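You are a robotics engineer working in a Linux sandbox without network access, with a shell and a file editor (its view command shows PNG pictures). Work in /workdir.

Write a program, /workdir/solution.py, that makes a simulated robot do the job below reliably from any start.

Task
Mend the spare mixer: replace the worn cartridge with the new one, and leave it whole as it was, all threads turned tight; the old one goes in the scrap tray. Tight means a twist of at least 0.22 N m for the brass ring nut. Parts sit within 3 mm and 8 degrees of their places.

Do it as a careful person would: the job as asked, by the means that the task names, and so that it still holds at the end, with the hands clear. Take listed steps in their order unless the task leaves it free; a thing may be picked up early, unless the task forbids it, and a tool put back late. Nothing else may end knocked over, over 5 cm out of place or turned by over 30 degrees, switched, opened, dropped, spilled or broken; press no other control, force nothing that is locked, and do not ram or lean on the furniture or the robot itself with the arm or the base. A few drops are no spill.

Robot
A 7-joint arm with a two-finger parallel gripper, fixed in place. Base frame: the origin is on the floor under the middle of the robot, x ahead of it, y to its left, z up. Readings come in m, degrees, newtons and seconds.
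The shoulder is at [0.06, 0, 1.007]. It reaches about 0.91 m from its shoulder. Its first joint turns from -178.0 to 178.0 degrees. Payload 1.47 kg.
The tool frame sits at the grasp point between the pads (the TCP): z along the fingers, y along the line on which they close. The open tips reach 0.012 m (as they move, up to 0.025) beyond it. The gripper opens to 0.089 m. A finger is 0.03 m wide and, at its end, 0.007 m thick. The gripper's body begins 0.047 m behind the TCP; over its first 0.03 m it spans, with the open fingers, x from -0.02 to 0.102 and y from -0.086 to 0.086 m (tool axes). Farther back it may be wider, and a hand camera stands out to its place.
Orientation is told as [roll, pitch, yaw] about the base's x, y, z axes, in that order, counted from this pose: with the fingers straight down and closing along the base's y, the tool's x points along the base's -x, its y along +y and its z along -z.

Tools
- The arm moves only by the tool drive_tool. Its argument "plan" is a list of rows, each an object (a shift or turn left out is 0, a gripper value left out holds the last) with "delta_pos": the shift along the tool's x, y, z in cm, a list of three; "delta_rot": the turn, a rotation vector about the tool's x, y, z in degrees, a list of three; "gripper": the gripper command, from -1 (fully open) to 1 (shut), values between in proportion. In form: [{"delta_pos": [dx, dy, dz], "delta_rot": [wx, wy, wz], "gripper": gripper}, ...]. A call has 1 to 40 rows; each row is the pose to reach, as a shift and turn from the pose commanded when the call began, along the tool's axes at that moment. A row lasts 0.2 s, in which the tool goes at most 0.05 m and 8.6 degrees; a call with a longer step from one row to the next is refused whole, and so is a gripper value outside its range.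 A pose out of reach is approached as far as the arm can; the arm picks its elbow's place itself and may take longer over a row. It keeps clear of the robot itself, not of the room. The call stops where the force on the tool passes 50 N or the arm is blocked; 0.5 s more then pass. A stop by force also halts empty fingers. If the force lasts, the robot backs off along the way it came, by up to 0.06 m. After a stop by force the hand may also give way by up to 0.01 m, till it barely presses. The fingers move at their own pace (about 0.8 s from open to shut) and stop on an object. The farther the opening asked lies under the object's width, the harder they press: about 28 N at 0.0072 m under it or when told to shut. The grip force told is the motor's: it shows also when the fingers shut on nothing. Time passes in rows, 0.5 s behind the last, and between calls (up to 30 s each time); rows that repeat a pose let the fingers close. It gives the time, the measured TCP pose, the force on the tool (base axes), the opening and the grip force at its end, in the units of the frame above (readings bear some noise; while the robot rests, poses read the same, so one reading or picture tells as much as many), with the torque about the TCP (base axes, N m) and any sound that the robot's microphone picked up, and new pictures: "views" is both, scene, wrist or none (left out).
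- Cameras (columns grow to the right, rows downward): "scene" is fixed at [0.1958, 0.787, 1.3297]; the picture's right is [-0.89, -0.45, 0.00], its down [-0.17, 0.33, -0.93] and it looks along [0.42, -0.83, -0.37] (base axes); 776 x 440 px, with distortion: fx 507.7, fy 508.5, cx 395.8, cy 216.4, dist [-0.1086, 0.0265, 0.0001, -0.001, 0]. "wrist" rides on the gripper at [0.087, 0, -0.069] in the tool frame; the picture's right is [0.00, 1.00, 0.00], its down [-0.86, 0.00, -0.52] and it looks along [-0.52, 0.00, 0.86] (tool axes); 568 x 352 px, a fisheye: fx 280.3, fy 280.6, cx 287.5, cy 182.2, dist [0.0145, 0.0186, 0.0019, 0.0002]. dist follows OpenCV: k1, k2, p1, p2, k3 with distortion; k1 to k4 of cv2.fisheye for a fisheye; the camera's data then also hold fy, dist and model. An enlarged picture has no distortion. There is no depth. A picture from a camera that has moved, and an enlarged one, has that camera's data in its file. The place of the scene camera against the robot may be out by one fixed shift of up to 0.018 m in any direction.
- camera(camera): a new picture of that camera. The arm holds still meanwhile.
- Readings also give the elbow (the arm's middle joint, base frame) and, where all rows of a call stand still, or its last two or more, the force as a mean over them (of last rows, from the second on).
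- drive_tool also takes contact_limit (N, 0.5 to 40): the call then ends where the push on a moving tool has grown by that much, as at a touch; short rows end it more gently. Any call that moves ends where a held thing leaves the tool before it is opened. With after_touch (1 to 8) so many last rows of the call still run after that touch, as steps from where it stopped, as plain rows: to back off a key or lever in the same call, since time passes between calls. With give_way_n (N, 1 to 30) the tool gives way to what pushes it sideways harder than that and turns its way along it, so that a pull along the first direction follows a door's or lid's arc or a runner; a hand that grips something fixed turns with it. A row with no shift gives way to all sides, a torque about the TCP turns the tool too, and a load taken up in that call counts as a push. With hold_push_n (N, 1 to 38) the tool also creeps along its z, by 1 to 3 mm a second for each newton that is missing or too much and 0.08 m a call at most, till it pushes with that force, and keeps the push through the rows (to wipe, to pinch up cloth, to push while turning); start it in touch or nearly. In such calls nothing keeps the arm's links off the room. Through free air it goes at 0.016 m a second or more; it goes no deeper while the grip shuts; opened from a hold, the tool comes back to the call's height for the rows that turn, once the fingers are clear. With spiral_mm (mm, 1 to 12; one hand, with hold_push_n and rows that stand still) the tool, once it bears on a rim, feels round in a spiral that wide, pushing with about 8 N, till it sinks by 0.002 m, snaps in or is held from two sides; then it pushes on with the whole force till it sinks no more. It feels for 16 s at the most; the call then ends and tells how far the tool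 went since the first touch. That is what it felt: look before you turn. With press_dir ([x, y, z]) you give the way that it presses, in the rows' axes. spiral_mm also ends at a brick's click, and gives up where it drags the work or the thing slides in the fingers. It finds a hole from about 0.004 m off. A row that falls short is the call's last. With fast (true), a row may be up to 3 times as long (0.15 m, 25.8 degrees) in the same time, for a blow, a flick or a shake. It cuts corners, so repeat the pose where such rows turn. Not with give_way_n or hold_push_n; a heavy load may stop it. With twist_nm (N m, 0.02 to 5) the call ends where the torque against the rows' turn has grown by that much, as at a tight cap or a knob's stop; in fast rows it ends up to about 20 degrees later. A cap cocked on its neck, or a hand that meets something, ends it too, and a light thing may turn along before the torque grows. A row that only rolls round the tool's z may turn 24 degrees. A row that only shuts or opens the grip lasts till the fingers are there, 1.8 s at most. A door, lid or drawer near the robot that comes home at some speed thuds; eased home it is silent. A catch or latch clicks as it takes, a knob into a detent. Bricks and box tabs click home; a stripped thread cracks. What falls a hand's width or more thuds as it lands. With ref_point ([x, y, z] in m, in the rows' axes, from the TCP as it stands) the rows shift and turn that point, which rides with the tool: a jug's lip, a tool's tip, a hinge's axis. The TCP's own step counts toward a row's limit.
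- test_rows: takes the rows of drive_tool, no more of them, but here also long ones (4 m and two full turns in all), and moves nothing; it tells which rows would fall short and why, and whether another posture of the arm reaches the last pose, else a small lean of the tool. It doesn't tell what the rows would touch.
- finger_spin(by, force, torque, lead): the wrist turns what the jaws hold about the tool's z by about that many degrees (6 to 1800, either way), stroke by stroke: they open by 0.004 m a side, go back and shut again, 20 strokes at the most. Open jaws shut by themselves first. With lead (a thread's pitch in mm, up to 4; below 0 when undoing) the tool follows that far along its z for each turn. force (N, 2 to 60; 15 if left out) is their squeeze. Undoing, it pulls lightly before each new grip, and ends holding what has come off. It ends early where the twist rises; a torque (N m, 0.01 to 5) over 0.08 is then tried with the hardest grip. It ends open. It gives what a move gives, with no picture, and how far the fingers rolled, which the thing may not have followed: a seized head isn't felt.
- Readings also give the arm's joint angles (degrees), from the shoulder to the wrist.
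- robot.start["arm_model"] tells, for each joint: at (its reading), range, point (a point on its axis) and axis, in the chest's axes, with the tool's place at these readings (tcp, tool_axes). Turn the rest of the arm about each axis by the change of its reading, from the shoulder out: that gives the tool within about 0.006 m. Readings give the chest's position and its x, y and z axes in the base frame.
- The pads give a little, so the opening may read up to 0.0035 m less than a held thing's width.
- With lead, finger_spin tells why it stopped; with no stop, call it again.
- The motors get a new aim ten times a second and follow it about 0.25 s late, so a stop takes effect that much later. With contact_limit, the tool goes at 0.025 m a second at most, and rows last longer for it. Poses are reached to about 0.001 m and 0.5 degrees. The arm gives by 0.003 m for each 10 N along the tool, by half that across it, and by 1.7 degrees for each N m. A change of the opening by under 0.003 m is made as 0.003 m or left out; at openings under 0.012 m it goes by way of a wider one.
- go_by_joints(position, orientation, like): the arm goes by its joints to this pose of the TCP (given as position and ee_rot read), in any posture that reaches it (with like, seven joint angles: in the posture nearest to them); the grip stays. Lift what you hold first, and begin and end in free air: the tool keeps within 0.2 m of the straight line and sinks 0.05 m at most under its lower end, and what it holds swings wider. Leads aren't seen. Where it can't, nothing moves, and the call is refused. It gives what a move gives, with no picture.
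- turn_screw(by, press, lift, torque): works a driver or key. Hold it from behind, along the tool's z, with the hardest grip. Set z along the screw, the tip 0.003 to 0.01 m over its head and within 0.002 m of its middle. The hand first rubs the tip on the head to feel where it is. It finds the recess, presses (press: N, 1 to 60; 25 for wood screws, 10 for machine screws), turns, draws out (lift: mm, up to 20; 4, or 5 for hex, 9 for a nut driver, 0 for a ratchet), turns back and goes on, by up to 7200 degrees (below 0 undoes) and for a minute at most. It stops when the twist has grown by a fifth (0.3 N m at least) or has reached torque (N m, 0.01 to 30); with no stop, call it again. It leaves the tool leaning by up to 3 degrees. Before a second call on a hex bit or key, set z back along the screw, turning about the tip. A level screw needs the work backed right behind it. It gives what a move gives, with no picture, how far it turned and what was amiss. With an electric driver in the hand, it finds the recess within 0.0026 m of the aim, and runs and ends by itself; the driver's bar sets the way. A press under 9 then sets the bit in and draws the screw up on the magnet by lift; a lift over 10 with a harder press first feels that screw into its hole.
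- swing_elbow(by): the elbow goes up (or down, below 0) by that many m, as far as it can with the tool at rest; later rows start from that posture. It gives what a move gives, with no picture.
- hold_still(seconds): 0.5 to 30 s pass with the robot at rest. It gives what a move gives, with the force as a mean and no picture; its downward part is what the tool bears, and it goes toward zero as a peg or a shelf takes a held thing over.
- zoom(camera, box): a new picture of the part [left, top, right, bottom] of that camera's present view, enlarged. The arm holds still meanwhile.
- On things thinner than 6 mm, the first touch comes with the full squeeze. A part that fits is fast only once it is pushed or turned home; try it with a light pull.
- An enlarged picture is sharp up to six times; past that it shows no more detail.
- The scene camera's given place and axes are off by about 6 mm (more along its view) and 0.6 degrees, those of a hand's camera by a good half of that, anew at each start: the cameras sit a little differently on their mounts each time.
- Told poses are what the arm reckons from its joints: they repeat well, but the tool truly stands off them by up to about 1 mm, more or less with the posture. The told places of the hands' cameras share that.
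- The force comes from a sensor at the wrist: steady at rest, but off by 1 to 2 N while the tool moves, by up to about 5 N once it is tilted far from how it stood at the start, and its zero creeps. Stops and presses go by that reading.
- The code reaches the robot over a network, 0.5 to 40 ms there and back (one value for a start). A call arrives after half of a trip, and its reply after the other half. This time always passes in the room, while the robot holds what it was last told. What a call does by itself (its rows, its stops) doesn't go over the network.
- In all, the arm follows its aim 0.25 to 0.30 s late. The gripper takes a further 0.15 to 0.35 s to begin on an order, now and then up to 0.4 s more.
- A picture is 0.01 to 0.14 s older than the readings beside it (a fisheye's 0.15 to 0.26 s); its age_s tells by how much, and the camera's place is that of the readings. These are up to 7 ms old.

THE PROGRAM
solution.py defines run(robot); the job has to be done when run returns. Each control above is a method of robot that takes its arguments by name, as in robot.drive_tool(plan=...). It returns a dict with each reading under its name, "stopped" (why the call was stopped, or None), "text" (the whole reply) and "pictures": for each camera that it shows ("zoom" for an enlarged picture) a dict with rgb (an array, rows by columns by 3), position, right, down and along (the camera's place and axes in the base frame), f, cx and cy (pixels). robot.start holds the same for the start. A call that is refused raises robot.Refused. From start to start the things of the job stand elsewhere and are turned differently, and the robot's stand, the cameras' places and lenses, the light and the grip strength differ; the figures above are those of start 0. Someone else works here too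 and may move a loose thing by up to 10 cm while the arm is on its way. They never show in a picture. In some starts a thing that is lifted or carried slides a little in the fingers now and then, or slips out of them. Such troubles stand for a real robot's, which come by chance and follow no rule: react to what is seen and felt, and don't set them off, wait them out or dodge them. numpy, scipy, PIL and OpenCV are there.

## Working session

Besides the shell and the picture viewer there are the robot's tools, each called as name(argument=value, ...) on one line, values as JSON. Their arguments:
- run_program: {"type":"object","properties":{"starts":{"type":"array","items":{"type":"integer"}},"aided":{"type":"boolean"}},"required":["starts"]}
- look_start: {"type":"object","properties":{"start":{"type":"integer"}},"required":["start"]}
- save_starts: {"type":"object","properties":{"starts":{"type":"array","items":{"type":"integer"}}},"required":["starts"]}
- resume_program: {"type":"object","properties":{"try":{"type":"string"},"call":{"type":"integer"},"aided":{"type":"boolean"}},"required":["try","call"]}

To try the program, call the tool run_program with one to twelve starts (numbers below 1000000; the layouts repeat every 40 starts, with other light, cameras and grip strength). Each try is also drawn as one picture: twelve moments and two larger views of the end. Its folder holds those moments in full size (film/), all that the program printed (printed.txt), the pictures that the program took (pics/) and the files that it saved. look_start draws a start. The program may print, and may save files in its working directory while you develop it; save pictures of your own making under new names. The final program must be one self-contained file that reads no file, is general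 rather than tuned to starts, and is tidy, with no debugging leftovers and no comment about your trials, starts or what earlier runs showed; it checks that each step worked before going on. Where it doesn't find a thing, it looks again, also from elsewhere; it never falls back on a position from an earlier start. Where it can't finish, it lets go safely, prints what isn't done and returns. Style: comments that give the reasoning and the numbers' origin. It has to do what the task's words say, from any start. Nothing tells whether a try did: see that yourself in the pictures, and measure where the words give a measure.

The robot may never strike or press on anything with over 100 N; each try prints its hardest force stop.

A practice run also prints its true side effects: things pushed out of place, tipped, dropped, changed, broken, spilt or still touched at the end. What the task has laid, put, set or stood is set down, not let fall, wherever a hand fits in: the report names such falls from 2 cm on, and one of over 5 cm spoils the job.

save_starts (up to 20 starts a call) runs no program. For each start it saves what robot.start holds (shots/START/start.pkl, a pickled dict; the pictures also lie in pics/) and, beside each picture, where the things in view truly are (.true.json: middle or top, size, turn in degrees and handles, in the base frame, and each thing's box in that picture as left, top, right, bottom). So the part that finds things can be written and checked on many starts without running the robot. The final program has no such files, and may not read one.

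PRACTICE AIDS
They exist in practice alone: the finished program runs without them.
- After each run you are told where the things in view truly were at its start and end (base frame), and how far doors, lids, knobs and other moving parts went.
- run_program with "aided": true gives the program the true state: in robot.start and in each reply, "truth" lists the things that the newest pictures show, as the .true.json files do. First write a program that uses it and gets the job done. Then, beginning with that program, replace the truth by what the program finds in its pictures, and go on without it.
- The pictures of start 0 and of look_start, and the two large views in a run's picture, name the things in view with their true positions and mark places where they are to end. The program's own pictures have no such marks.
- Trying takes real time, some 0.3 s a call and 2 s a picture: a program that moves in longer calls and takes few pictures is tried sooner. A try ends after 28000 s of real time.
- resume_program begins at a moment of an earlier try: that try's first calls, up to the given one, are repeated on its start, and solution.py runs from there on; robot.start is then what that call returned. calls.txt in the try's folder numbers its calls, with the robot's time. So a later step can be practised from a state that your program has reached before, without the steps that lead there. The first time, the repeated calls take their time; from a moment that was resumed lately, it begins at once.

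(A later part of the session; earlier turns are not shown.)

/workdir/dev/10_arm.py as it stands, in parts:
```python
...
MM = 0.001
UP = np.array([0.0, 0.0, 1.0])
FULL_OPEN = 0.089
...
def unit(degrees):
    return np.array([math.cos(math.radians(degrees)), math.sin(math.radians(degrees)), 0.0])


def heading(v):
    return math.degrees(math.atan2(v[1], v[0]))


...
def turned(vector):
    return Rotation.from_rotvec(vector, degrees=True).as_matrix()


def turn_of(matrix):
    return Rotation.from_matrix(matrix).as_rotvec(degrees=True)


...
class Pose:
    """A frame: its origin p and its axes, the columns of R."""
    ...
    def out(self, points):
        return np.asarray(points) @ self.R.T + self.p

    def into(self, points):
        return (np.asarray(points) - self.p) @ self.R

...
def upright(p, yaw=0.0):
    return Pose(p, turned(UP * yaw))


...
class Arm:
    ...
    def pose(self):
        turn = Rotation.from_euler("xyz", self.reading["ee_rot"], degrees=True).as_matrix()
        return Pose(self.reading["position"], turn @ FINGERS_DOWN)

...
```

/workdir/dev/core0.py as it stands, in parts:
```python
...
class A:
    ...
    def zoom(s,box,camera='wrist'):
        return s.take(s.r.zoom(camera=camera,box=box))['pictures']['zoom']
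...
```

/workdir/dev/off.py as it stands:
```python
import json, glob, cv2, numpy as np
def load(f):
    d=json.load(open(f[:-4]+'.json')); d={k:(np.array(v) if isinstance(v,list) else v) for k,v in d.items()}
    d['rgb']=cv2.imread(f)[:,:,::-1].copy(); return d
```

View /workdir/tmp/g.jpg

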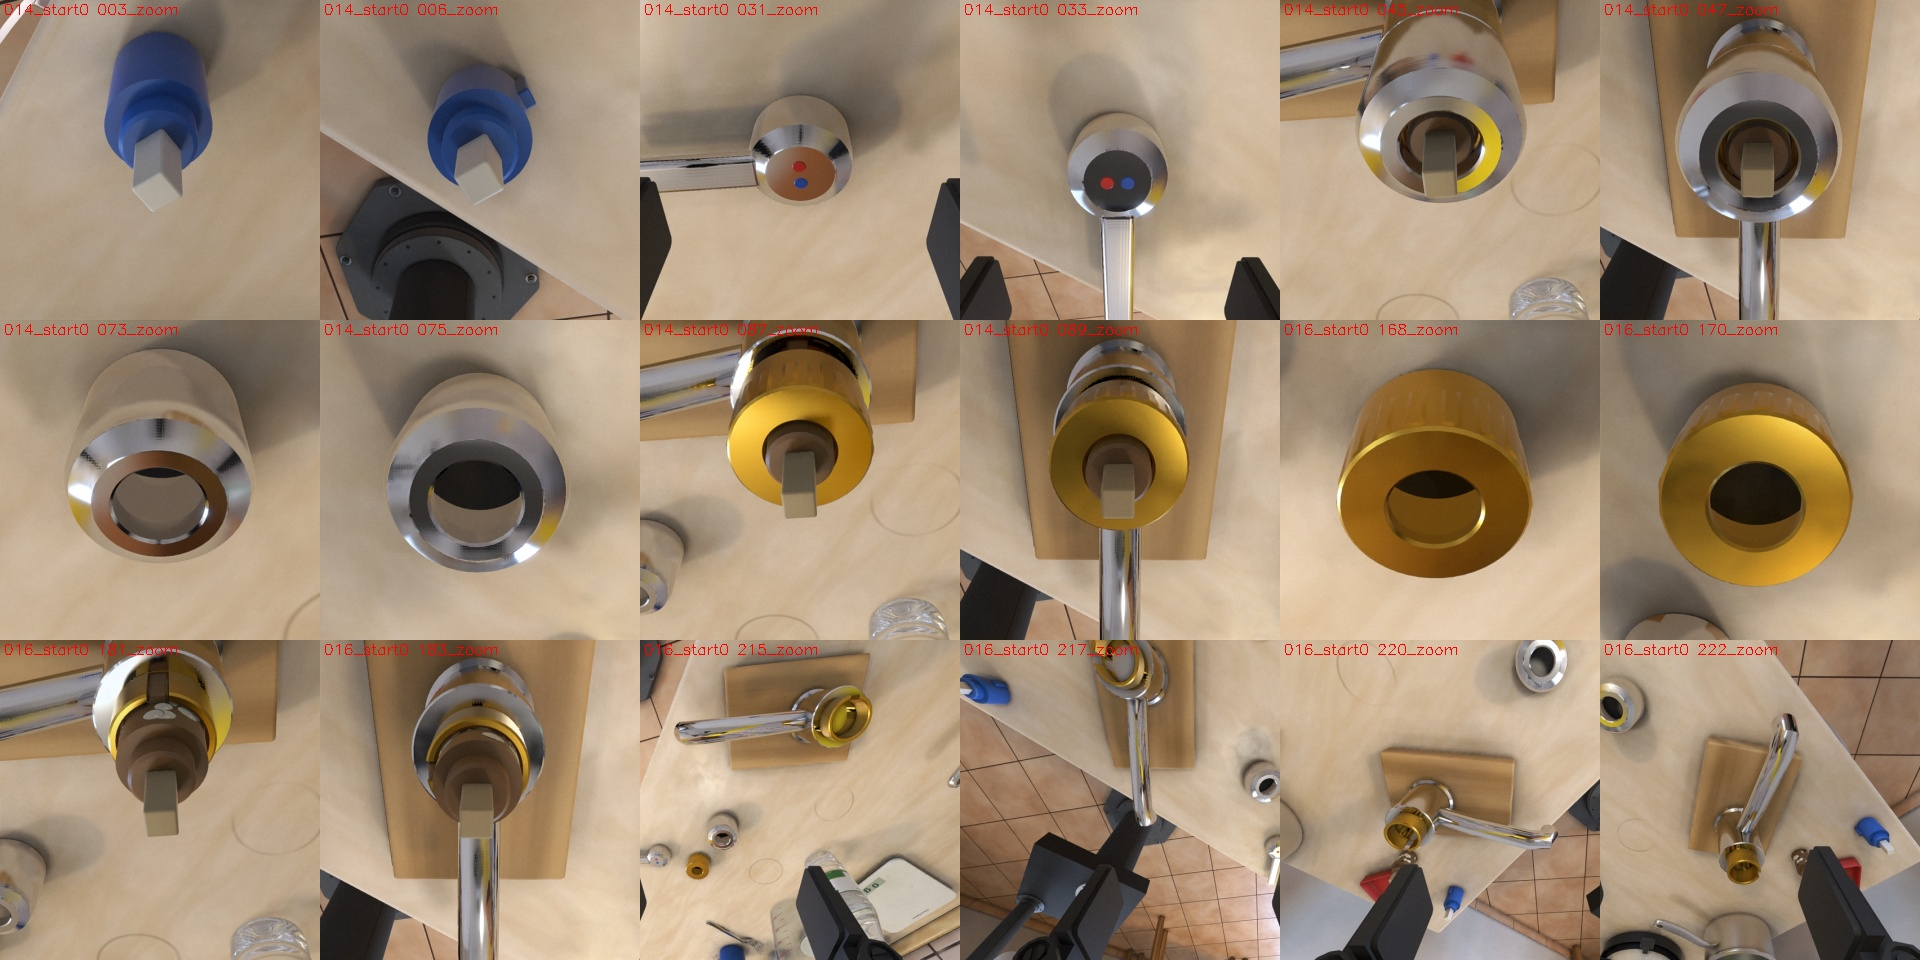

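```bash
cd /workdir; cat > dev/20_see.py <<'E'


class View:
    """One picture of the wrist camera."""

    def __init__(self, picture, mount_error, hand=None, opening=FULL_OPEN):
        axes = np.array([picture["right"], picture["down"], picture["along"]]).T
        self.told = Pose(picture["position"], Rotation.from_matrix(axes).as_matrix())
        self.camera = self.told @ mount_error
        self.hand, self.opening = hand, opening
        self.rgb = np.asarray(picture["rgb"], np.float32)
        self.focal = np.array([picture["f"], picture.get("fy", picture["f"])])
        self.centre = np.array([picture["cx"], picture["cy"]])
        self.fisheye = picture["dist"] if picture.get("model") == "fisheye" else None
        self.edge_maps = {}

    def project(self, points):
        v = self.camera.into(points)
        if self.fisheye is None:
            return v[..., :2] / np.maximum(v[..., 2:], 1e-4) * self.focal + self.centre
        off = np.hypot(v[..., :1], v[..., 1:2]) + 1e-9
        angle = np.arctan2(off, v[..., 2:])
        angle = angle * (1 + sum(k * angle ** (2 * i + 2) for i, k in enumerate(self.fisheye)))
        return v[..., :2] / off * angle * self.focal + self.centre

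    def inside(self, pixels, border=3):
        size = np.array(self.rgb.shape[1::-1])
        return np.all((pixels > border) & (pixels < size - 1 - border), axis=-1)

    def pixel_size(self, point):
        """The length that one pixel spans at that point."""
        around = self.project(point + MM * np.array([[0, 0, 0], self.camera.R[:, 0]]))
        return MM / max(np.linalg.norm(around[1] - around[0]), 1e-3)

    def edges(self, width):
        """Thin edges spread over about `width` pixels, as (cos, sin) of twice their direction."""
        level = max(0, round(2 * math.log2(max(width, 1.0))))
        if level not in self.edge_maps:
            width = 2 ** (level / 2)
            smooth = min(2.0, max(0.8, width / 2))
            image = cv2.GaussianBlur(np.log(self.rgb + 20), (0, 0), smooth)
            gx, gy = (cv2.Sobel(image, -1, *order) for order in ((1, 0), (0, 1)))
            cos2, sin2 = (gx * gx - gy * gy).sum(2), 2 * (gx * gy).sum(2)
            size = np.hypot(cos2, sin2) + 1e-12
            strength = np.sqrt(size)
            angle = np.arctan2(sin2, cos2) / 2
            nx, ny = np.cos(angle), np.sin(angle)
            y, x = np.indices(size.shape, np.float32)
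            ridge = np.ones(size.shape, bool)
            for side in (-1, 1):
                ridge &= strength >= cv2.remap(strength, x + side * nx, y + side * ny, cv2.INTER_LINEAR,
                                               borderMode=cv2.BORDER_REPLICATE)
            grain = max(np.percentile(strength, 35), 0.02 / smooth)
            weight = ridge * np.clip((strength / grain - 2) / 4, 0, 1) / size
            weight *= np.maximum(abs(nx), abs(ny)) ** -1
            maps = np.dstack([cos2 * weight, sin2 * weight]).astype(np.float32)
            self.edge_maps[level] = cv2.GaussianBlur(maps, (0, 0), width) * (2.5 * width), width
        return self.edge_maps[level]

    def support(self, pixels, normals, width):
        """How well the picture shows an edge across each normal at each pixel: -1 to 1."""
        found = lookup(self.edges(width)[0], pixels)
        nx, ny = normals[..., 0], normals[..., 1]
        return found[..., 0] * (nx * nx - ny * ny) + found[..., 1] * (2 * nx * ny)


def lookup(image, pixels):
    grid = pixels.reshape(-1, pixels.shape[-2], 2).astype(np.float32)
    parts = [cv2.remap(image, grid[i:i + 30000], None, cv2.INTER_LINEAR) for i in range(0, len(grid), 30000)]
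    return np.concatenate(parts).reshape(pixels.shape[:-1] + image.shape[2:])


class Shape:
    """A thing as turned outlines (radius, height), boxes and marks; given in mm."""

    CELL = 0.1 * MM

    def __init__(self, outlines=(), boxes=(), cuts=(), plain=(), marks=(), spacing=1.2):
        self.boxes, self.cuts, self.plain = (np.reshape(b, (-1, 3, 2)) * MM for b in (boxes, cuts, plain))
        self.spacing = spacing * MM
        self.section = np.zeros((1900, 320), np.uint8)
        rings, self.walls = [np.array(m) * MM for m in marks], []
        for outline in (np.array(o) * MM for o in outlines):
            cv2.fillPoly(self.section, [np.round(outline / self.CELL).astype(np.int32)], 1)
            rings += [(0, 0, z, r) for r, z in outline if r > 0]
            self.walls += [(a, b) for a, b in zip(outline, outline[1:])
                           if b[1] - a[1] > 2 * MM + 3 * abs(b[0] - a[0]) and a[0] > 0]
        self.section = cv2.erode(self.section, np.ones((5, 5), np.uint8)).astype(bool)
        points, tangents = [np.zeros((0, 3))], [np.zeros((0, 3))]
        for x, y, z, r in rings:
            a = np.linspace(0, 2 * np.pi, int(2 * np.pi * r / self.spacing), endpoint=False)
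            ring = np.stack([x + r * np.cos(a), y + r * np.sin(a), z + 0 * a], 1)
            keep = ~self.within(self.cuts, ring, 0)
            points.append(ring[keep])
            tangents.append(np.stack([-np.sin(a), np.cos(a), 0 * a], 1)[keep])
        for index, box in enumerate(np.concatenate([self.boxes, self.cuts])):
            corners = np.array(np.meshgrid(*box)).reshape(3, -1).T
            for a in corners:
                for b in corners:
                    if np.count_nonzero(b - a) == 1 and (b - a).sum() > 0:
                        line, along = self.line(a, b, 0.5)
                        points.append(line)
                        tangents.append(along)
        self.points, self.tangents = np.concatenate(points), np.concatenate(tangents)

    def line(self, a, b, density=1.0):
        length = np.linalg.norm(b - a)
        count = int(np.clip(length / (self.spacing * density), 1, 60))
        steps = (np.arange(count)[:, None] + 0.5) / count
        return a + (b - a) * steps, np.tile((b - a) / length, (count, 1))

    @staticmethod
    def within(boxes, points, shrink):
        hit = np.zeros(points.shape[:-1], bool)
        for box in boxes:
            hit |= np.all((points > box[:, 0] + shrink) & (points < box[:, 1] - shrink), axis=-1)
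        return hit

    def solid(self, points):
        r = (np.hypot(points[..., 0], points[..., 1]) / self.CELL + 0.5).astype(int)
        z = np.floor(points[..., 2] / self.CELL + 0.5).astype(int)
        rows, columns = self.section.shape
        hit = self.section[np.clip(z, 0, rows - 1), np.minimum(r, columns - 1)] & (z > 0)
        hit &= ~self.within(self.cuts, points, -0.2 * MM)
        return hit | self.within(self.boxes, points, 0.2 * MM) | self.within(self.plain, points, 0)

    def edges(self, eye):
        """Its creases, and the outlines of its round walls as seen from `eye`."""
        points, tangents = [self.points], [self.tangents]
        for (r0, z0), (r1, z1) in self.walls:
            far = math.hypot(eye[0], eye[1])
            if far > r0:
                for side in (-1, 1):
                    way = unit(heading(eye) + side * math.degrees(math.acos(r0 / far)))
                    line, along = self.line(way * r0 + UP * z0, way * r1 + UP * z1)
                    points.append(line)
                    tangents.append(along)
        return np.concatenate(points), np.concatenate(tangents)


SIGHT_STEPS = np.concatenate([np.arange(0.5, 6, 0.7), np.arange(6, 50, 1.8), np.arange(50, 150, 4)]) * MM


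def hidden(points, eye, solids):
    """Which points the solids, given as (shape, pose), hide from the eye."""
    way = eye - points
    far = np.linalg.norm(way, axis=1, keepdims=True)
    sight = points[:, None] + (way / far)[:, None] * np.minimum(SIGHT_STEPS, far)[..., None]
    blocked = np.zeros(len(points), bool)
    for shape, pose in solids:
        blocked |= shape.solid(pose.into(sight)).any(1)
    return blocked


def visible_edges(view, thing, pose, others=()):
    """The edges of a thing, a list of (shape, height), that the view shows; in the thing's frame."""
    eye = pose.into(view.camera.p)
    parts = [shape.edges(eye - UP * height) for shape, height in thing]
    points = np.concatenate([p + UP * height for (p, _), (_, height) in zip(parts, thing)])
    tangents = np.concatenate([t for _, t in parts])
    world = pose.out(points)
    keep = view.inside(view.project(world)) & ~view.behind_hand(world)
    solids = [(shape, pose @ Pose(UP * height)) for shape, height in thing] + list(others)
    keep[keep] = ~hidden(world[keep], view.camera.p, solids)
    return points[keep], tangents[keep]


def image_edges(view, points, tangents):
    pixels = view.project(points)
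    along = view.project(points + 0.2 * MM * tangents) - pixels
    return pixels, along[..., ::-1] * [1, -1] / (np.linalg.norm(along, axis=-1, keepdims=True) + 1e-9)


def fit(views, thing, pose, slack, start=1.5 * MM, frame=np.eye(3), others=(), prior=None):
    """Pulls the thing's edges onto those of the pictures. Returns its pose and the share of edges found."""
    slack = np.array(slack, float) * np.repeat([MM, math.pi / 180], 3)
    free = slack > 0
    prior = prior or pose
    width = start
    while True:
        seen = [(view, *visible_edges(view, thing, pose, others)) for view in views]
        seen = [s for s in seen if len(s[1]) >= 30]
        if not seen:
            return pose, 0.0
        finest = max(0.12 * MM, min(view.pixel_size(pose.out(points.mean(0))) for view, points, _ in seen))
        for _ in range(6):
            strayed = np.concatenate([(pose.p - prior.p) @ frame, np.radians(turn_of(pose.R @ prior.R.T)) @ frame])
            stiffness = np.diag(slack[free] ** -2.0)
            pull = -stiffness @ strayed[free]
            support = []
            for view, points, tangents in seen:
                world = pose.out(points)
                pixels, normals = image_edges(view, world, tangents @ pose.R.T)
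                spread = view.edges(width / view.pixel_size(world.mean(0)))[1]
                before, here, after = (np.maximum(view.support(pixels + normals * spread * s, normals, spread), 0)
                                       for s in (-0.5, 0, 0.5))
                shift = np.stack([((view.project(world + 0.1 * MM * axis) - pixels) * normals).sum(1)
                                  for axis in frame.T], 1) / (0.1 * MM)
                effect = np.hstack([shift, np.cross((world - pose.p) @ frame, shift)])[:, free]
                trust = 0.1 / spread ** 2 / np.maximum(here, 1)
                stiffness = stiffness + effect.T @ (effect * (here * trust)[:, None])
                pull = pull + effect.T @ ((after - before) * spread * trust)
                support.append(np.minimum(here, 1))
            step = np.zeros(6)
            step[free] = 1.4 * np.linalg.solve(stiffness, pull)
            pose = Pose(pose.p + frame @ step[:3], turned(np.degrees(frame @ step[3:])) @ pose.R)
        if width <= finest * 1.2:
            return pose, float(np.concatenate(support).mean())
        width = max(width / 2, finest)
E
cat > dev/vlib.py <<'E'
import sys,glob,json,pickle; sys.path.insert(0,'/workdir/dev')
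from off import load
for _f in sorted(glob.glob('/workdir/dev/[1-2][0-9]_*.py')): exec(compile(open(_f).read(),_f,'exec'))
_x=np.load('/workdir/tmp/cal0.npy'); CAL0=Pose(_x[:3],Rotation.from_rotvec(_x[3:]).as_matrix())
np.set_printoptions(precision=2,suppress=True,linewidth=200)
def draw(view,thing,pose,others=(),scale=1,crop=None):
    im=cv2.resize(np.clip(view.rgb[:,:,::-1],0,255).astype(np.uint8),None,fx=scale,fy=scale,interpolation=cv2.INTER_CUBIC)
    p,t=visible_edges(view,thing,pose,others); u=(view.project(pose.out(p))+0.5)*scale-0.5
    for a in u: cv2.circle(im,tuple(np.round(a*16).astype(int)),12,(0,255,0),-1,cv2.LINE_AA,4)
    return im
def mont(ims,cols,f='/workdir/tmp/g.jpg',w=None):
    w=w or ims[0].shape[1]; h=int(ims[0].shape[0]*w/ims[0].shape[1]); ims=[cv2.resize(i,(w,h),interpolation=cv2.INTER_AREA) for i in ims]
    while len(ims)%cols: ims.append(ims[0]*0)
    cv2.imwrite(f,np.vstack([np.hstack(ims[i:i+cols]) for i in range(0,len(ims),cols)]),[1,92])
E
cat > tmp/geo2.py <<'E'
exec(open('/workdir/dev/vlib.py').read())
from scipy.ndimage import maximum_filter
View.behind_hand=lambda s,w: np.zeros(len(w),bool)
L=open('tmp/geo.lst').read().split(); names='new lever on_dome dome on_nut nut on_cart on_neck board'.split()
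V={n:[View(load(f),CAL0) for f in L[4*i:4*i+4]] for i,n in enumerate(names)}
def scan(views,c,z0,z1,r1,n=10):
    rs=np.arange(2,r1,0.1)*MM; zs=np.arange(z0,z1,0.1)*MM; t=np.radians(np.arange(0,360,3)); S=np.zeros((len(zs),len(rs)))
    for v in views:
        for i,z in enumerate(zs):
            P=np.stack([c[0]+rs[:,None]*np.cos(t),c[1]+rs[:,None]*np.sin(t),c[2]+z+0*rs[:,None]*t],-1); T=np.stack([-np.sin(t),np.cos(t),0*t],-1)
            S[i]+=np.clip(v.support(*image_edges(v,P,T),1.0),0,1).mean(1)/len(views)
    m=(S==maximum_filter(S,(9,5))); k=np.argwhere(m); k=k[np.argsort(-S[m])][:n]
    return [(round(float(rs[j]*1000),1),round(float(zs[i]*1000),1),round(float(S[i,j]),2)) for i,j in k]
if __name__=='__main__':
  for n,sh,p,z1,r1 in [('new',Shape([[(0,0),(15,0),(15,33),(10.4,33),(10.4,41.5),(9.4,43),(0,43)]]),[0.5405,0.258,0.865],46,17),
    ('lever',Shape([[(0,0),(21,0),(20,22),(13.2,26),(0,26)]]),[0.5805,-0.24,0.865],28,23),
    ('dome',Shape([[(25,0),(26.5,0),(26,43),(19,47),(13.5,47)]]),[0.6606,-0.1198,0.865],49,28),
    ('nut',Shape([[(20,0),(22.5,0),(22.5,30),(11.5,30),(11.5,27),(20,27)]]),[0.66,-0.22,0.865],32,24)]:
    pose,q=fit(V[n],[(sh,0)],Pose(p),[3,3,0,0,0,0],start=2*MM); print(n,pose.p*1000,q)
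    print('   ',scan(V[n],pose.p,-2,z1,r1))
  c=[0.67113,0.09389,0.865]
  for n,a,b in [('on_dome',100,156),('on_nut',100,152),('on_cart',100,152),('on_neck',100,130),('on_neck',20,45)]:
    print(n,scan(V[n],c,a,b,32,12))
E
time python3 tmp/geo2.py
```

```text
new [540.52 257.17 865.  ] 0.46778567244937475
    [(15.0, 33.7, 0.56), (10.5, 42.5, 0.47), (9.3, 43.8, 0.46), (10.5, 33.5, 0.37), (15.2, 1.4, 0.33), (11.2, 36.0, 0.33), (15.0, 0.1, 0.33), (11.8, 38.1, 0.3), (12.4, 39.1, 0.29), (13.9, 36.5, 0.24)]
lever [ 580.19 -239.93  865.  ] 0.6923602662093145
    [(13.2, 26.2, 0.81), (20.0, 22.2, 0.72), (2.6, 21.0, 0.47), (21.0, 0.6, 0.42), (14.4, 27.9, 0.31), (19.3, 19.6, 0.29), (21.1, 17.5, 0.28), (21.2, 12.8, 0.27), (21.2, 15.9, 0.26), (22.0, -1.0, 0.26)]
dome [ 660.   -119.96  865.  ] 0.2643290789865122
    [(12.9, 47.1, 0.47), (18.5, 47.1, 0.42), (17.8, 47.3, 0.41), (25.4, 43.0, 0.4), (13.3, 45.9, 0.4), (24.6, 43.6, 0.39), (12.5, 45.4, 0.37), (27.6, 2.5, 0.34), (18.9, 48.5, 0.32), (12.4, 38.4, 0.3)]
nut [ 659.24 -220.54  865.  ] 0.4488160732740453
    [(11.8, 30.6, 0.55), (11.4, 29.2, 0.53), (22.6, 29.7, 0.49), (23.2, 28.5, 0.46), (22.0, 30.6, 0.41), (10.7, 27.1, 0.41), (23.0, 1.0, 0.31), (10.4, 31.3, 0.29), (23.5, 1.8, 0.28), (22.0, -2.0, 0.26)]
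on_dome [(25.0, 148.1, 0.67), (13.2, 152.3, 0.59), (18.2, 152.0, 0.57), (9.3, 149.0, 0.55), (12.8, 150.5, 0.54), (10.6, 147.7, 0.51), (10.9, 146.9, 0.49), (26.7, 145.2, 0.46), (11.5, 148.0, 0.44), (26.9, 103.7, 0.4), (26.6, 101.8, 0.39), (13.1, 142.6, 0.32)]
on_nut [(22.9, 141.9, 0.54), (22.3, 143.0, 0.5), (11.4, 144.5, 0.49), (11.6, 142.5, 0.47), (10.9, 147.0, 0.44), (10.6, 147.7, 0.44), (10.9, 141.1, 0.4), (10.2, 146.7, 0.38), (10.5, 139.0, 0.38), (26.2, 101.1, 0.37), (26.8, 103.0, 0.36), (26.7, 106.4, 0.35)]
on_cart [(27.0, 103.7, 0.52), (15.1, 138.1, 0.5), (26.3, 104.5, 0.47), (10.5, 146.8, 0.47), (16.2, 125.5, 0.46), (18.9, 124.5, 0.43), (15.4, 122.0, 0.4), (10.4, 137.8, 0.4), (18.4, 126.0, 0.4), (15.2, 123.9, 0.38), (15.3, 124.9, 0.37), (18.2, 124.0, 0.37)]
on_neck [(26.5, 105.1, 0.45), (18.5, 125.0, 0.44), (19.1, 124.0, 0.41), (27.1, 103.8, 0.4), (26.8, 104.2, 0.4), (15.8, 124.0, 0.4), (15.5, 123.6, 0.39), (16.0, 125.7, 0.39), (18.8, 123.5, 0.38), (16.5, 124.8, 0.37), (16.0, 124.9, 0.37), (19.1, 105.4, 0.34)]
on_neck [(27.1, 44.0, 0.19), (30.0, 35.0, 0.19), (26.8, 39.9, 0.19), (26.8, 41.6, 0.18), (30.2, 32.8, 0.17), (30.2, 39.6, 0.17), (26.1, 35.5, 0.16), (25.0, 37.0, 0.15), (25.6, 43.3, 0.15), (25.4, 42.3, 0.15), (25.8, 39.6, 0.14), (3.0, 43.9, 0.13)]
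real	0m57.166s
user	0m56.077s
sys	0m0.721s
```

```bash
cd /workdir; cat > dev/22_parts.py <<'E'


CARTRIDGE = Shape([[(0, 0), (14.5, 0), (15, 0.5), (15, 34), (10.5, 34), (10.5, 42.8), (9.3, 44), (0, 44)]],
                  boxes=[[-4.5, 4.5, -4.5, 4.5, 44, 64], [-3, 3, -18, -14, 0, 20]])
NUT = Shape([[(19.5, 0), (22, 0), (22.5, 0.6), (22.7, 29), (22, 30), (11.8, 30), (11.3, 29), (11.3, 26), (19.5, 26)]])
DOME = Shape([[(25, 0), (26.5, 0), (26.5, 40), (25, 43), (18.2, 47), (13.1, 47), (12.6, 45.5), (25, 41)]])
LEVER = Shape([[(0, 0), (21, 0), (21, 17), (20, 22), (13.2, 26), (0, 26)]],
              boxes=[[20, 88, -8, 8, 18, 24]], marks=[(0, 4, 26.2, 2.5), (0, -4, 26.2, 2.5)])
BODY = Shape([[(0, 30), (30, 30), (30, 35), (27, 38), (27, 104), (26.3, 105), (19, 105), (19, 124.5), (18.3, 125.7), (16.3, 125.7), (15.7, 124.5), (15.7, 105), (0, 105)]],
             boxes=[[-45, 115, -60, 60, 0, 30]], cuts=[[-3.8, 3.8, -19, -15.5, 105, 125.7]], plain=[[20, 168, -11, 11, 50, 125]])
E
cat > tmp/geo3.py <<'E'
exec(open('/workdir/tmp/geo2.py').read().split("if __name__")[0])
c=[0.67113,0.09389,0.865]; ims=[]
for n,th,p,yaw,sl in [('new',[(CARTRIDGE,0)],[0.5405,0.2572,0.865],66,5),('lever',[(LEVER,0)],[0.5802,-0.24,0.865],-145,5),('dome',[(DOME,0)],[0.66,-0.12,0.865],0,0),('nut',[(NUT,0)],[0.6592,-0.2205,0.865],0,0),
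   ('on_cart',[(BODY,0),(CARTRIDGE,.105)],c,-145,5),('on_neck',[(BODY,0)],c,-145,5),('board',[(BODY,0)],c,-145,0)]:
    pose,q=fit(V[n],th,upright(p,yaw),[3,3,1,0,0,sl] if n!='board' else [.01,.01,0,0,0,0],start=1*MM); print(n,pose.p*1000,round(pose.yaw,2),round(q,2))
    print('     ',[ (np.round((f[0].p-pose.p)[:2]*1000,2).tolist(),round(f[1],2)) for f in [fit([v],th,pose,[3,3,0,0,0,sl],start=0.5*MM) for v in V[n]]])
    ims.append(draw(V[n][1 if n!='board' else 0],th,pose))
    if n in('lever','board'): ims.append(draw(V[n][2],th,pose))
mont(ims,3)
E
time python3 tmp/geo3.py
```

```text
new [540.53 257.05 864.7 ] 65.76 0.51
      [([0.05, -0.15], 0.64), ([0.03, 0.84], 0.64), ([0.08, 0.06], 0.58), ([-0.07, -0.04], 0.67)]
lever [ 580.22 -239.93  865.17] -146.4 0.57
      [([-0.09, 0.12], 0.6), ([-0.21, -0.13], 0.63), ([0.07, 0.2], 0.57), ([0.09, -0.08], 0.69)]
dome [ 659.63 -120.33  865.26] 0.0 0.5
      [([0.05, 0.0], 0.56), ([-0.07, 0.42], 0.52), ([-0.16, -0.13], 0.56), ([0.04, -0.06], 0.54)]
nut [ 658.86 -220.33  865.11] 0.0 0.48
      [([-0.2, 0.0], 0.66), ([0.11, -0.09], 0.48), ([0.24, 0.07], 0.53), ([0.53, -0.25], 0.44)]
on_cart [671.07  93.78 864.67] -145.44 0.57
      [([-0.01, 0.43], 0.61), ([-0.18, -0.25], 0.68), ([-0.04, 0.41], 0.72), ([-0.1, -0.1], 0.71)]
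on_neck [670.82  93.72 864.74] -144.98 0.48
      [([0.09, -0.15], 0.63), ([-0.16, 0.41], 0.63), ([-0.21, 0.04], 0.52), ([0.05, -0.07], 0.53)]
board [671.13  93.89 865.  ] -145.0 0.57
      [([-0.38, -0.3], 0.63), ([-0.3, 0.24], 0.64), ([-0.26, -0.07], 0.57), ([-0.77, -0.52], 0.53)]
real	0m7.047s
user	0m6.737s
sys	0m0.533s
```

View /workdir/tmp/g.jpg

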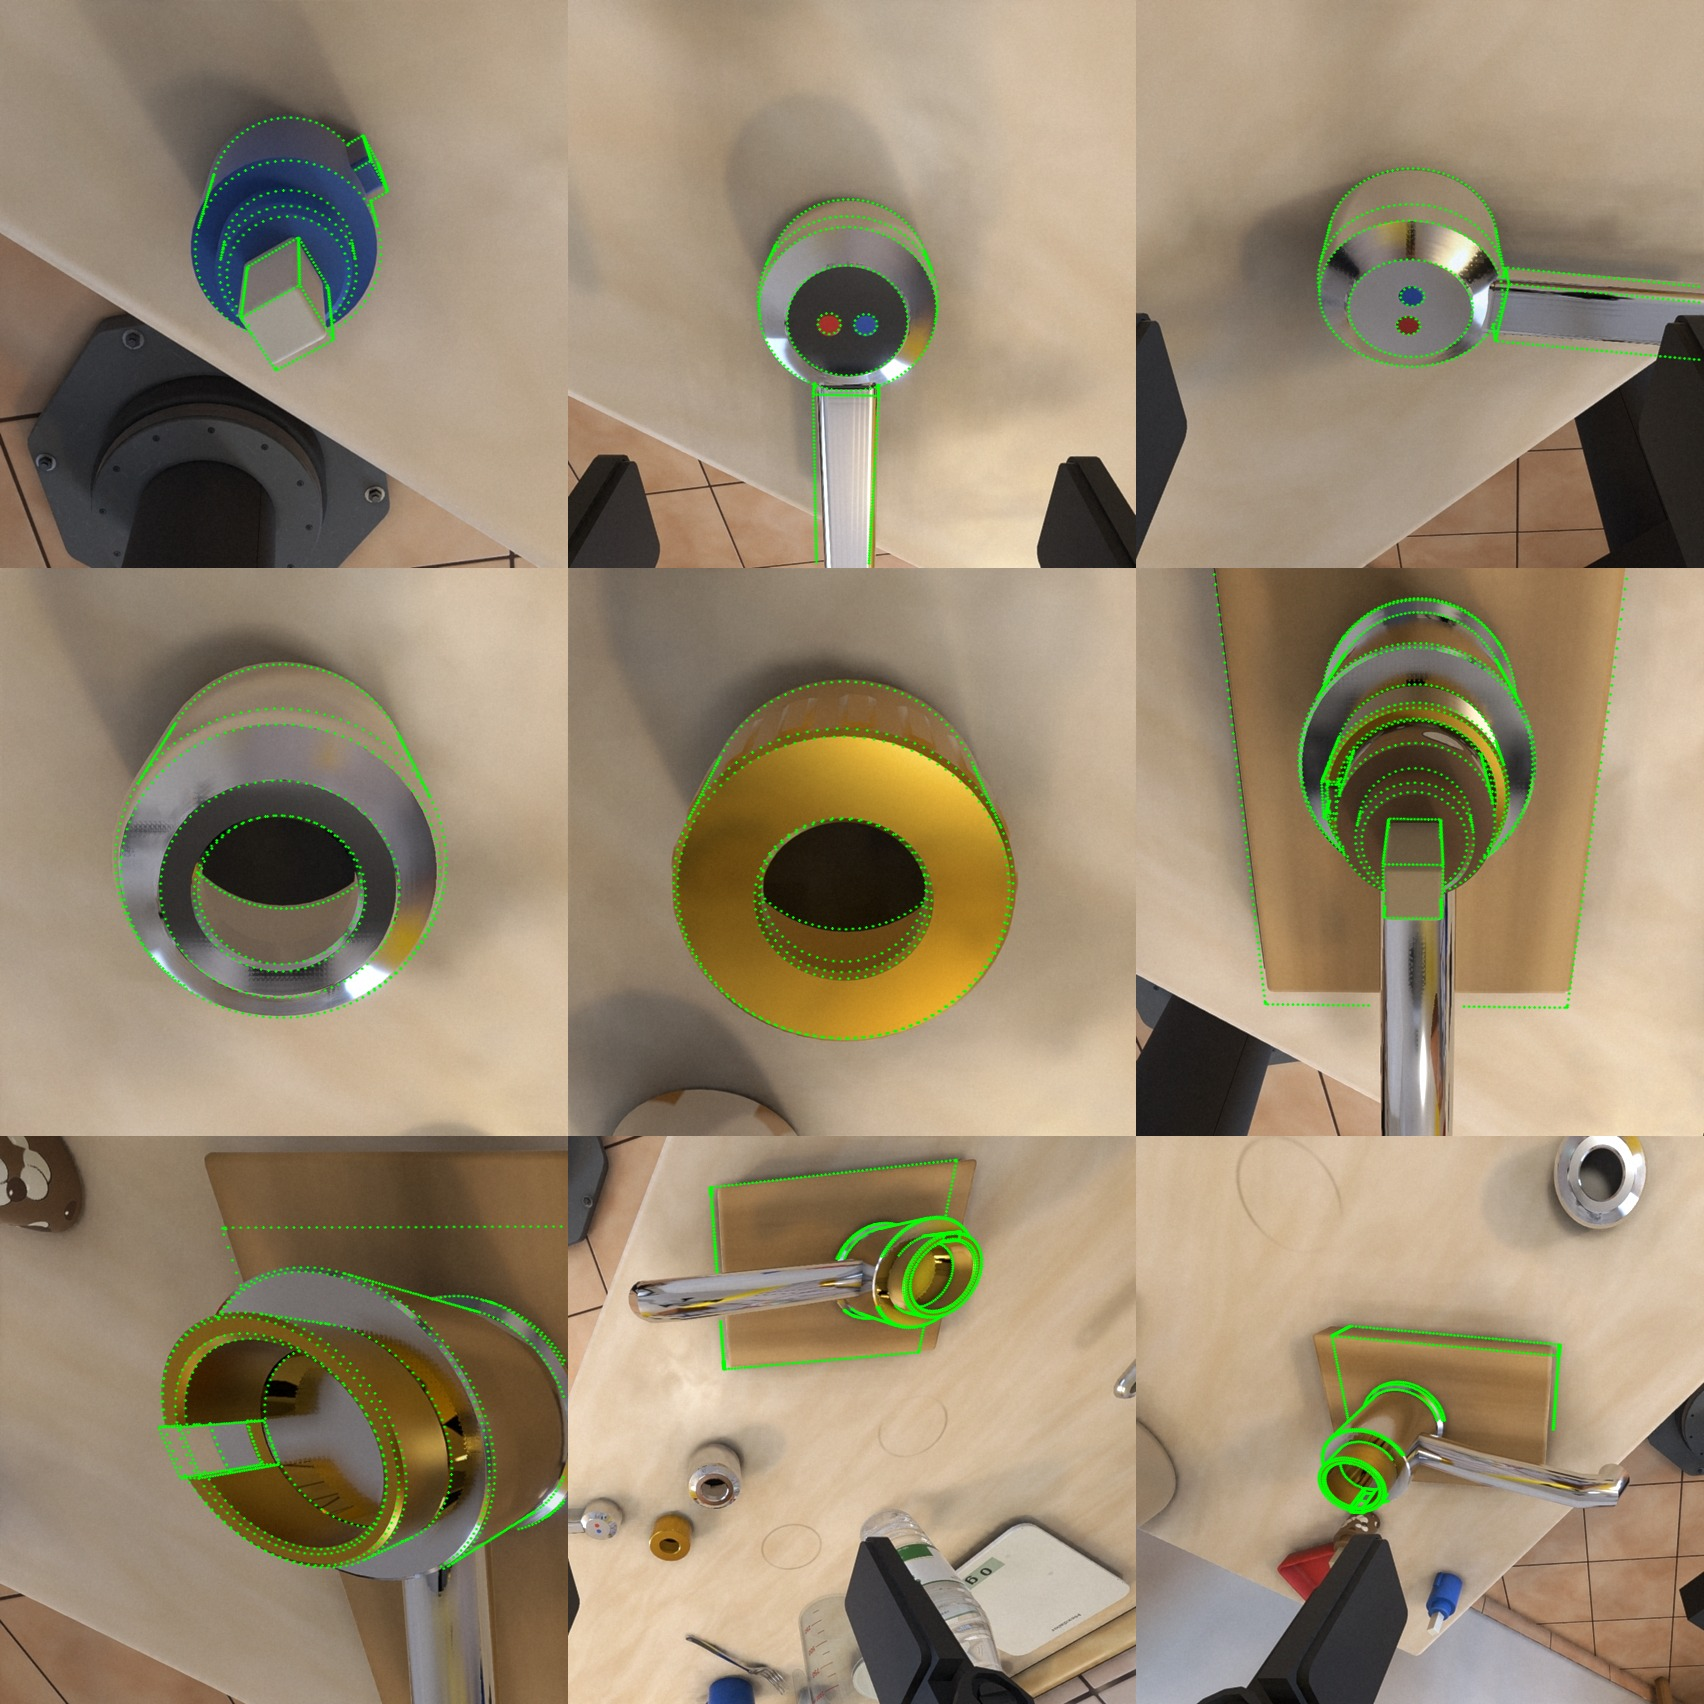

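```bash
cd /workdir
cat > tmp/geo4.py <<'E'
exec(open('/workdir/tmp/geo2.py').read().split("if __name__")[0])
c=[0.67113,0.09389,0.865]
V['cal']=[View(load(f),CAL0) for f in sorted(glob.glob('runs/012_start0/pics/*zoom.png'))[:11]]
def mk(k,d):
    if k=='cart': return Shape([[(0,0),(d['r'],d['z0']),(d['r'],d['h']),(d['rc'],d['h']),(d['rc'],d['hc']),(d['rt'],d['ht']),(0,d['ht'])]],boxes=[[-d['s'],d['s'],-d['s'],d['s'],d['ht'],d['top']],[-d['w'],d['w'],-d['o'],-14.6,d['b0'],d['b1']]])
    if k=='nut': return Shape([[(d['ri'],0),(d['r0'],d['z0']),(d['r1'],d['z1']),(d['r2'],30),(d['r3'],30),(d['r4'],d['z4']),(d['r4'],d['z5']),(d['ri'],d['z5'])]])
    if k=='dome': return Shape([[(d['ri'],0),(d['r0'],d['z0']),(d['r1'],d['z1']),(d['r2'],d['z2']),(d['r3'],47),(d['r4'],47),(d['r5'],d['z5']),(d['ri'],41)]])
    if k=='lever': return Shape([[(0,0),(d['r0'],d['z0']),(d['r1'],d['z1']),(d['r2'],d['z2']),(d['r3'],26),(0,26)]],boxes=[[d['x0'],d['x1'],-d['w'],d['w'],d['b0'],d['b1']]],marks=[(0,4,d['zd'],d['rd']),(0,-4,d['zd'],d['rd'])])
    if k=='body': return Shape([[(0,30),(d['rf'],d['zb']),(d['rf'],d['zf']),(27,d['zg']),(d['r'],d['z']),(d['rs'],105),(d['rn'],105),(d['rn'],d['zn']),(d['r1'],d['zt']),(d['r2'],d['zt']),(d['ri'],d['zn']),(d['ri'],105),(0,105)]],boxes=[[d['x0'],d['x1'],-d['y'],d['y'],0,d['zb']]],cuts=[[-d['w'],d['w'],-19.2,-15,105,d['zt']]],plain=[[20,168,-11,11,50,125]])
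D=dict(cart=dict(r=15,z0=.3,h=34,rc=10.5,hc=42.8,rt=9.3,ht=44,s=4.5,top=64,w=3,o=18,b0=0,b1=20),
 nut=dict(ri=19.5,r0=22.5,z0=.5,r1=22.7,z1=29,r2=22,r3=11.8,r4=11.3,z4=29,z5=26),
 dome=dict(ri=25,r0=26.5,z0=.3,r1=26.5,z1=40,r2=25,z2=43,r3=18.2,r4=13.1,r5=12.6,z5=45.5),
 lever=dict(r0=21,z0=.3,r1=21,z1=17,r2=20,z2=22,r3=13.2,x0=20,x1=88,w=7.5,b0=18,b1=24,zd=26.2,rd=2.5),
 body=dict(rf=30,zb=30,zf=35,zg=38,r=27,z=104,rs=26.3,rn=19,zn=124.6,r1=18.3,zt=126,r2=16.3,ri=15.7,x0=-60,x1=110,y=60,w=3.8))
S=dict(cart=[('new',[('cart',0)],[0.5405,0.2572,0.865],66),('on_cart',[('body',0),('cart',.105)],c,-145)],
 nut=[('nut',[('nut',0)],[0.6589,-0.2203,0.865],0),('on_nut',[('body',0),('cart',.105),('nut',.113)],c,-145)],
 dome=[('dome',[('dome',0)],[0.6596,-0.1203,0.865],0),('on_dome',[('body',0),('cart',.105),('nut',.113),('dome',.105)],c,-145)],
 lever=[('lever',[('lever',0)],[0.5802,-0.24,0.865],-145.3),('cal',[('lever',.154)],c,-145.3)],
 body=[('on_neck',[('body',0)],c,-145),('board',[('body',0)],c,-145),('on_cart',[('body',0),('cart',.105)],c,-145)])
SH={k:mk(k,D[k]) for k in D}
import time
for it in range(2):
  for k in D:
    items=[]
    for n,th,p,yaw in S[k]:
        t=[(SH[a],h) for a,h in th]
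        for v in V[n][:6]:
            pose,q=fit([v],t,upright(p,yaw),[2,2,0,0,0,0],start=0.7*MM)
            h=dict(th)[k]
            items.append((v,pose@Pose(UP*h),[(SH[a],pose@Pose(UP*g)) for a,g in th if a!=k]))
    def score(d):
        sh=mk(k,d); tot=0
        for v,pose,oth in items:
            p,t=visible_edges(v,[(sh,0)],pose,oth)
            if len(p): tot+=np.clip(v.support(*image_edges(v,pose.out(p),t@pose.R.T),1.4),0,1).mean()
        return tot/len(items)
    for key in D[k]:
        big=key in('b0','b1','x1','x0','zb','zf','zg','z5','z1','ri') and it==0
        ds=(-2,-1,-.5,0,.5,1,2) if big else (-.4,-.2,0,.2,.4) if it==0 else (-.15,0,.15)
        sc=[score({**D[k],key:D[k][key]+x})-1e-3*abs(x) for x in ds]; D[k][key]=round(D[k][key]+ds[int(np.argmax(sc))],2)
    SH[k]=mk(k,D[k]); print(k,round(max(sc),3),D[k],flush=True)
E
time python3 tmp/geo4.py
```

```text
cart 0.77 {'r': 15, 'z0': 0.7, 'h': 34, 'rc': 10.5, 'hc': 42.6, 'rt': 9.3, 'ht': 44.4, 's': 4.3, 'top': 63.6, 'w': 2.8, 'o': 18, 'b0': 0, 'b1': 18}
nut 0.798 {'ri': 20.0, 'r0': 22.9, 'z0': 0.5, 'r1': 22.9, 'z1': 29, 'r2': 22.2, 'r3': 11.8, 'r4': 11.1, 'z4': 29.2, 'z5': 26}
dome 0.811 {'ri': 24.5, 'r0': 26.9, 'z0': -0.1, 'r1': 26.9, 'z1': 38, 'r2': 25, 'z2': 43, 'r3': 18.2, 'r4': 13.3, 'r5': 12.6, 'z5': 46.0}
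lever 0.78 {'r0': 21, 'z0': 0.5, 'r1': 21, 'z1': 17, 'r2': 20, 'z2': 22, 'r3': 13.2, 'x0': 18, 'x1': 88, 'w': 7.1, 'b0': 17.5, 'b1': 23, 'zd': 26.0, 'rd': 2.5}
body 0.758 {'rf': 30, 'zb': 28, 'zf': 35, 'zg': 39, 'r': 27, 'z': 104, 'rs': 26.1, 'rn': 19, 'zn': 124.2, 'r1': 18.3, 'zt': 125.6, 'r2': 16.3, 'ri': 15.7, 'x0': -59.5, 'x1': 109, 'y': 59.6, 'w': 3.8}
cart 0.78 {'r': 15, 'z0': 0.85, 'h': 34, 'rc': 10.5, 'hc': 42.75, 'rt': 9.3, 'ht': 44.25, 's': 4.3, 'top': 63.45, 'w': 2.8, 'o': 18.15, 'b0': 0.15, 'b1': 18}
nut 0.855 {'ri': 20.0, 'r0': 23.05, 'z0': 0.65, 'r1': 22.9, 'z1': 29, 'r2': 22.2, 'r3': 11.95, 'r4': 11.1, 'z4': 29.05, 'z5': 26}
dome 0.827 {'ri': 24.35, 'r0': 26.9, 'z0': -0.1, 'r1': 27.05, 'z1': 37.85, 'r2': 25, 'z2': 43, 'r3': 18.2, 'r4': 13.3, 'r5': 12.45, 'z5': 46.0}
lever 0.79 {'r0': 21, 'z0': 0.65, 'r1': 21, 'z1': 17, 'r2': 20, 'z2': 22, 'r3': 13.2, 'x0': 17.85, 'x1': 88, 'w': 6.95, 'b0': 17.35, 'b1': 23.15, 'zd': 26.15, 'rd': 2.5}
body 0.775 {'rf': 30, 'zb': 28, 'zf': 35, 'zg': 39, 'r': 26.85, 'z': 104, 'rs': 26.1, 'rn': 18.85, 'zn': 124.05, 'r1': 18.3, 'zt': 125.45, 'r2': 16.3, 'ri': 15.55, 'x0': -59.5, 'x1': 109, 'y': 59.6, 'w': 3.8}
real	1m8.096s
user	1m6.865s
sys	0m0.756s
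```

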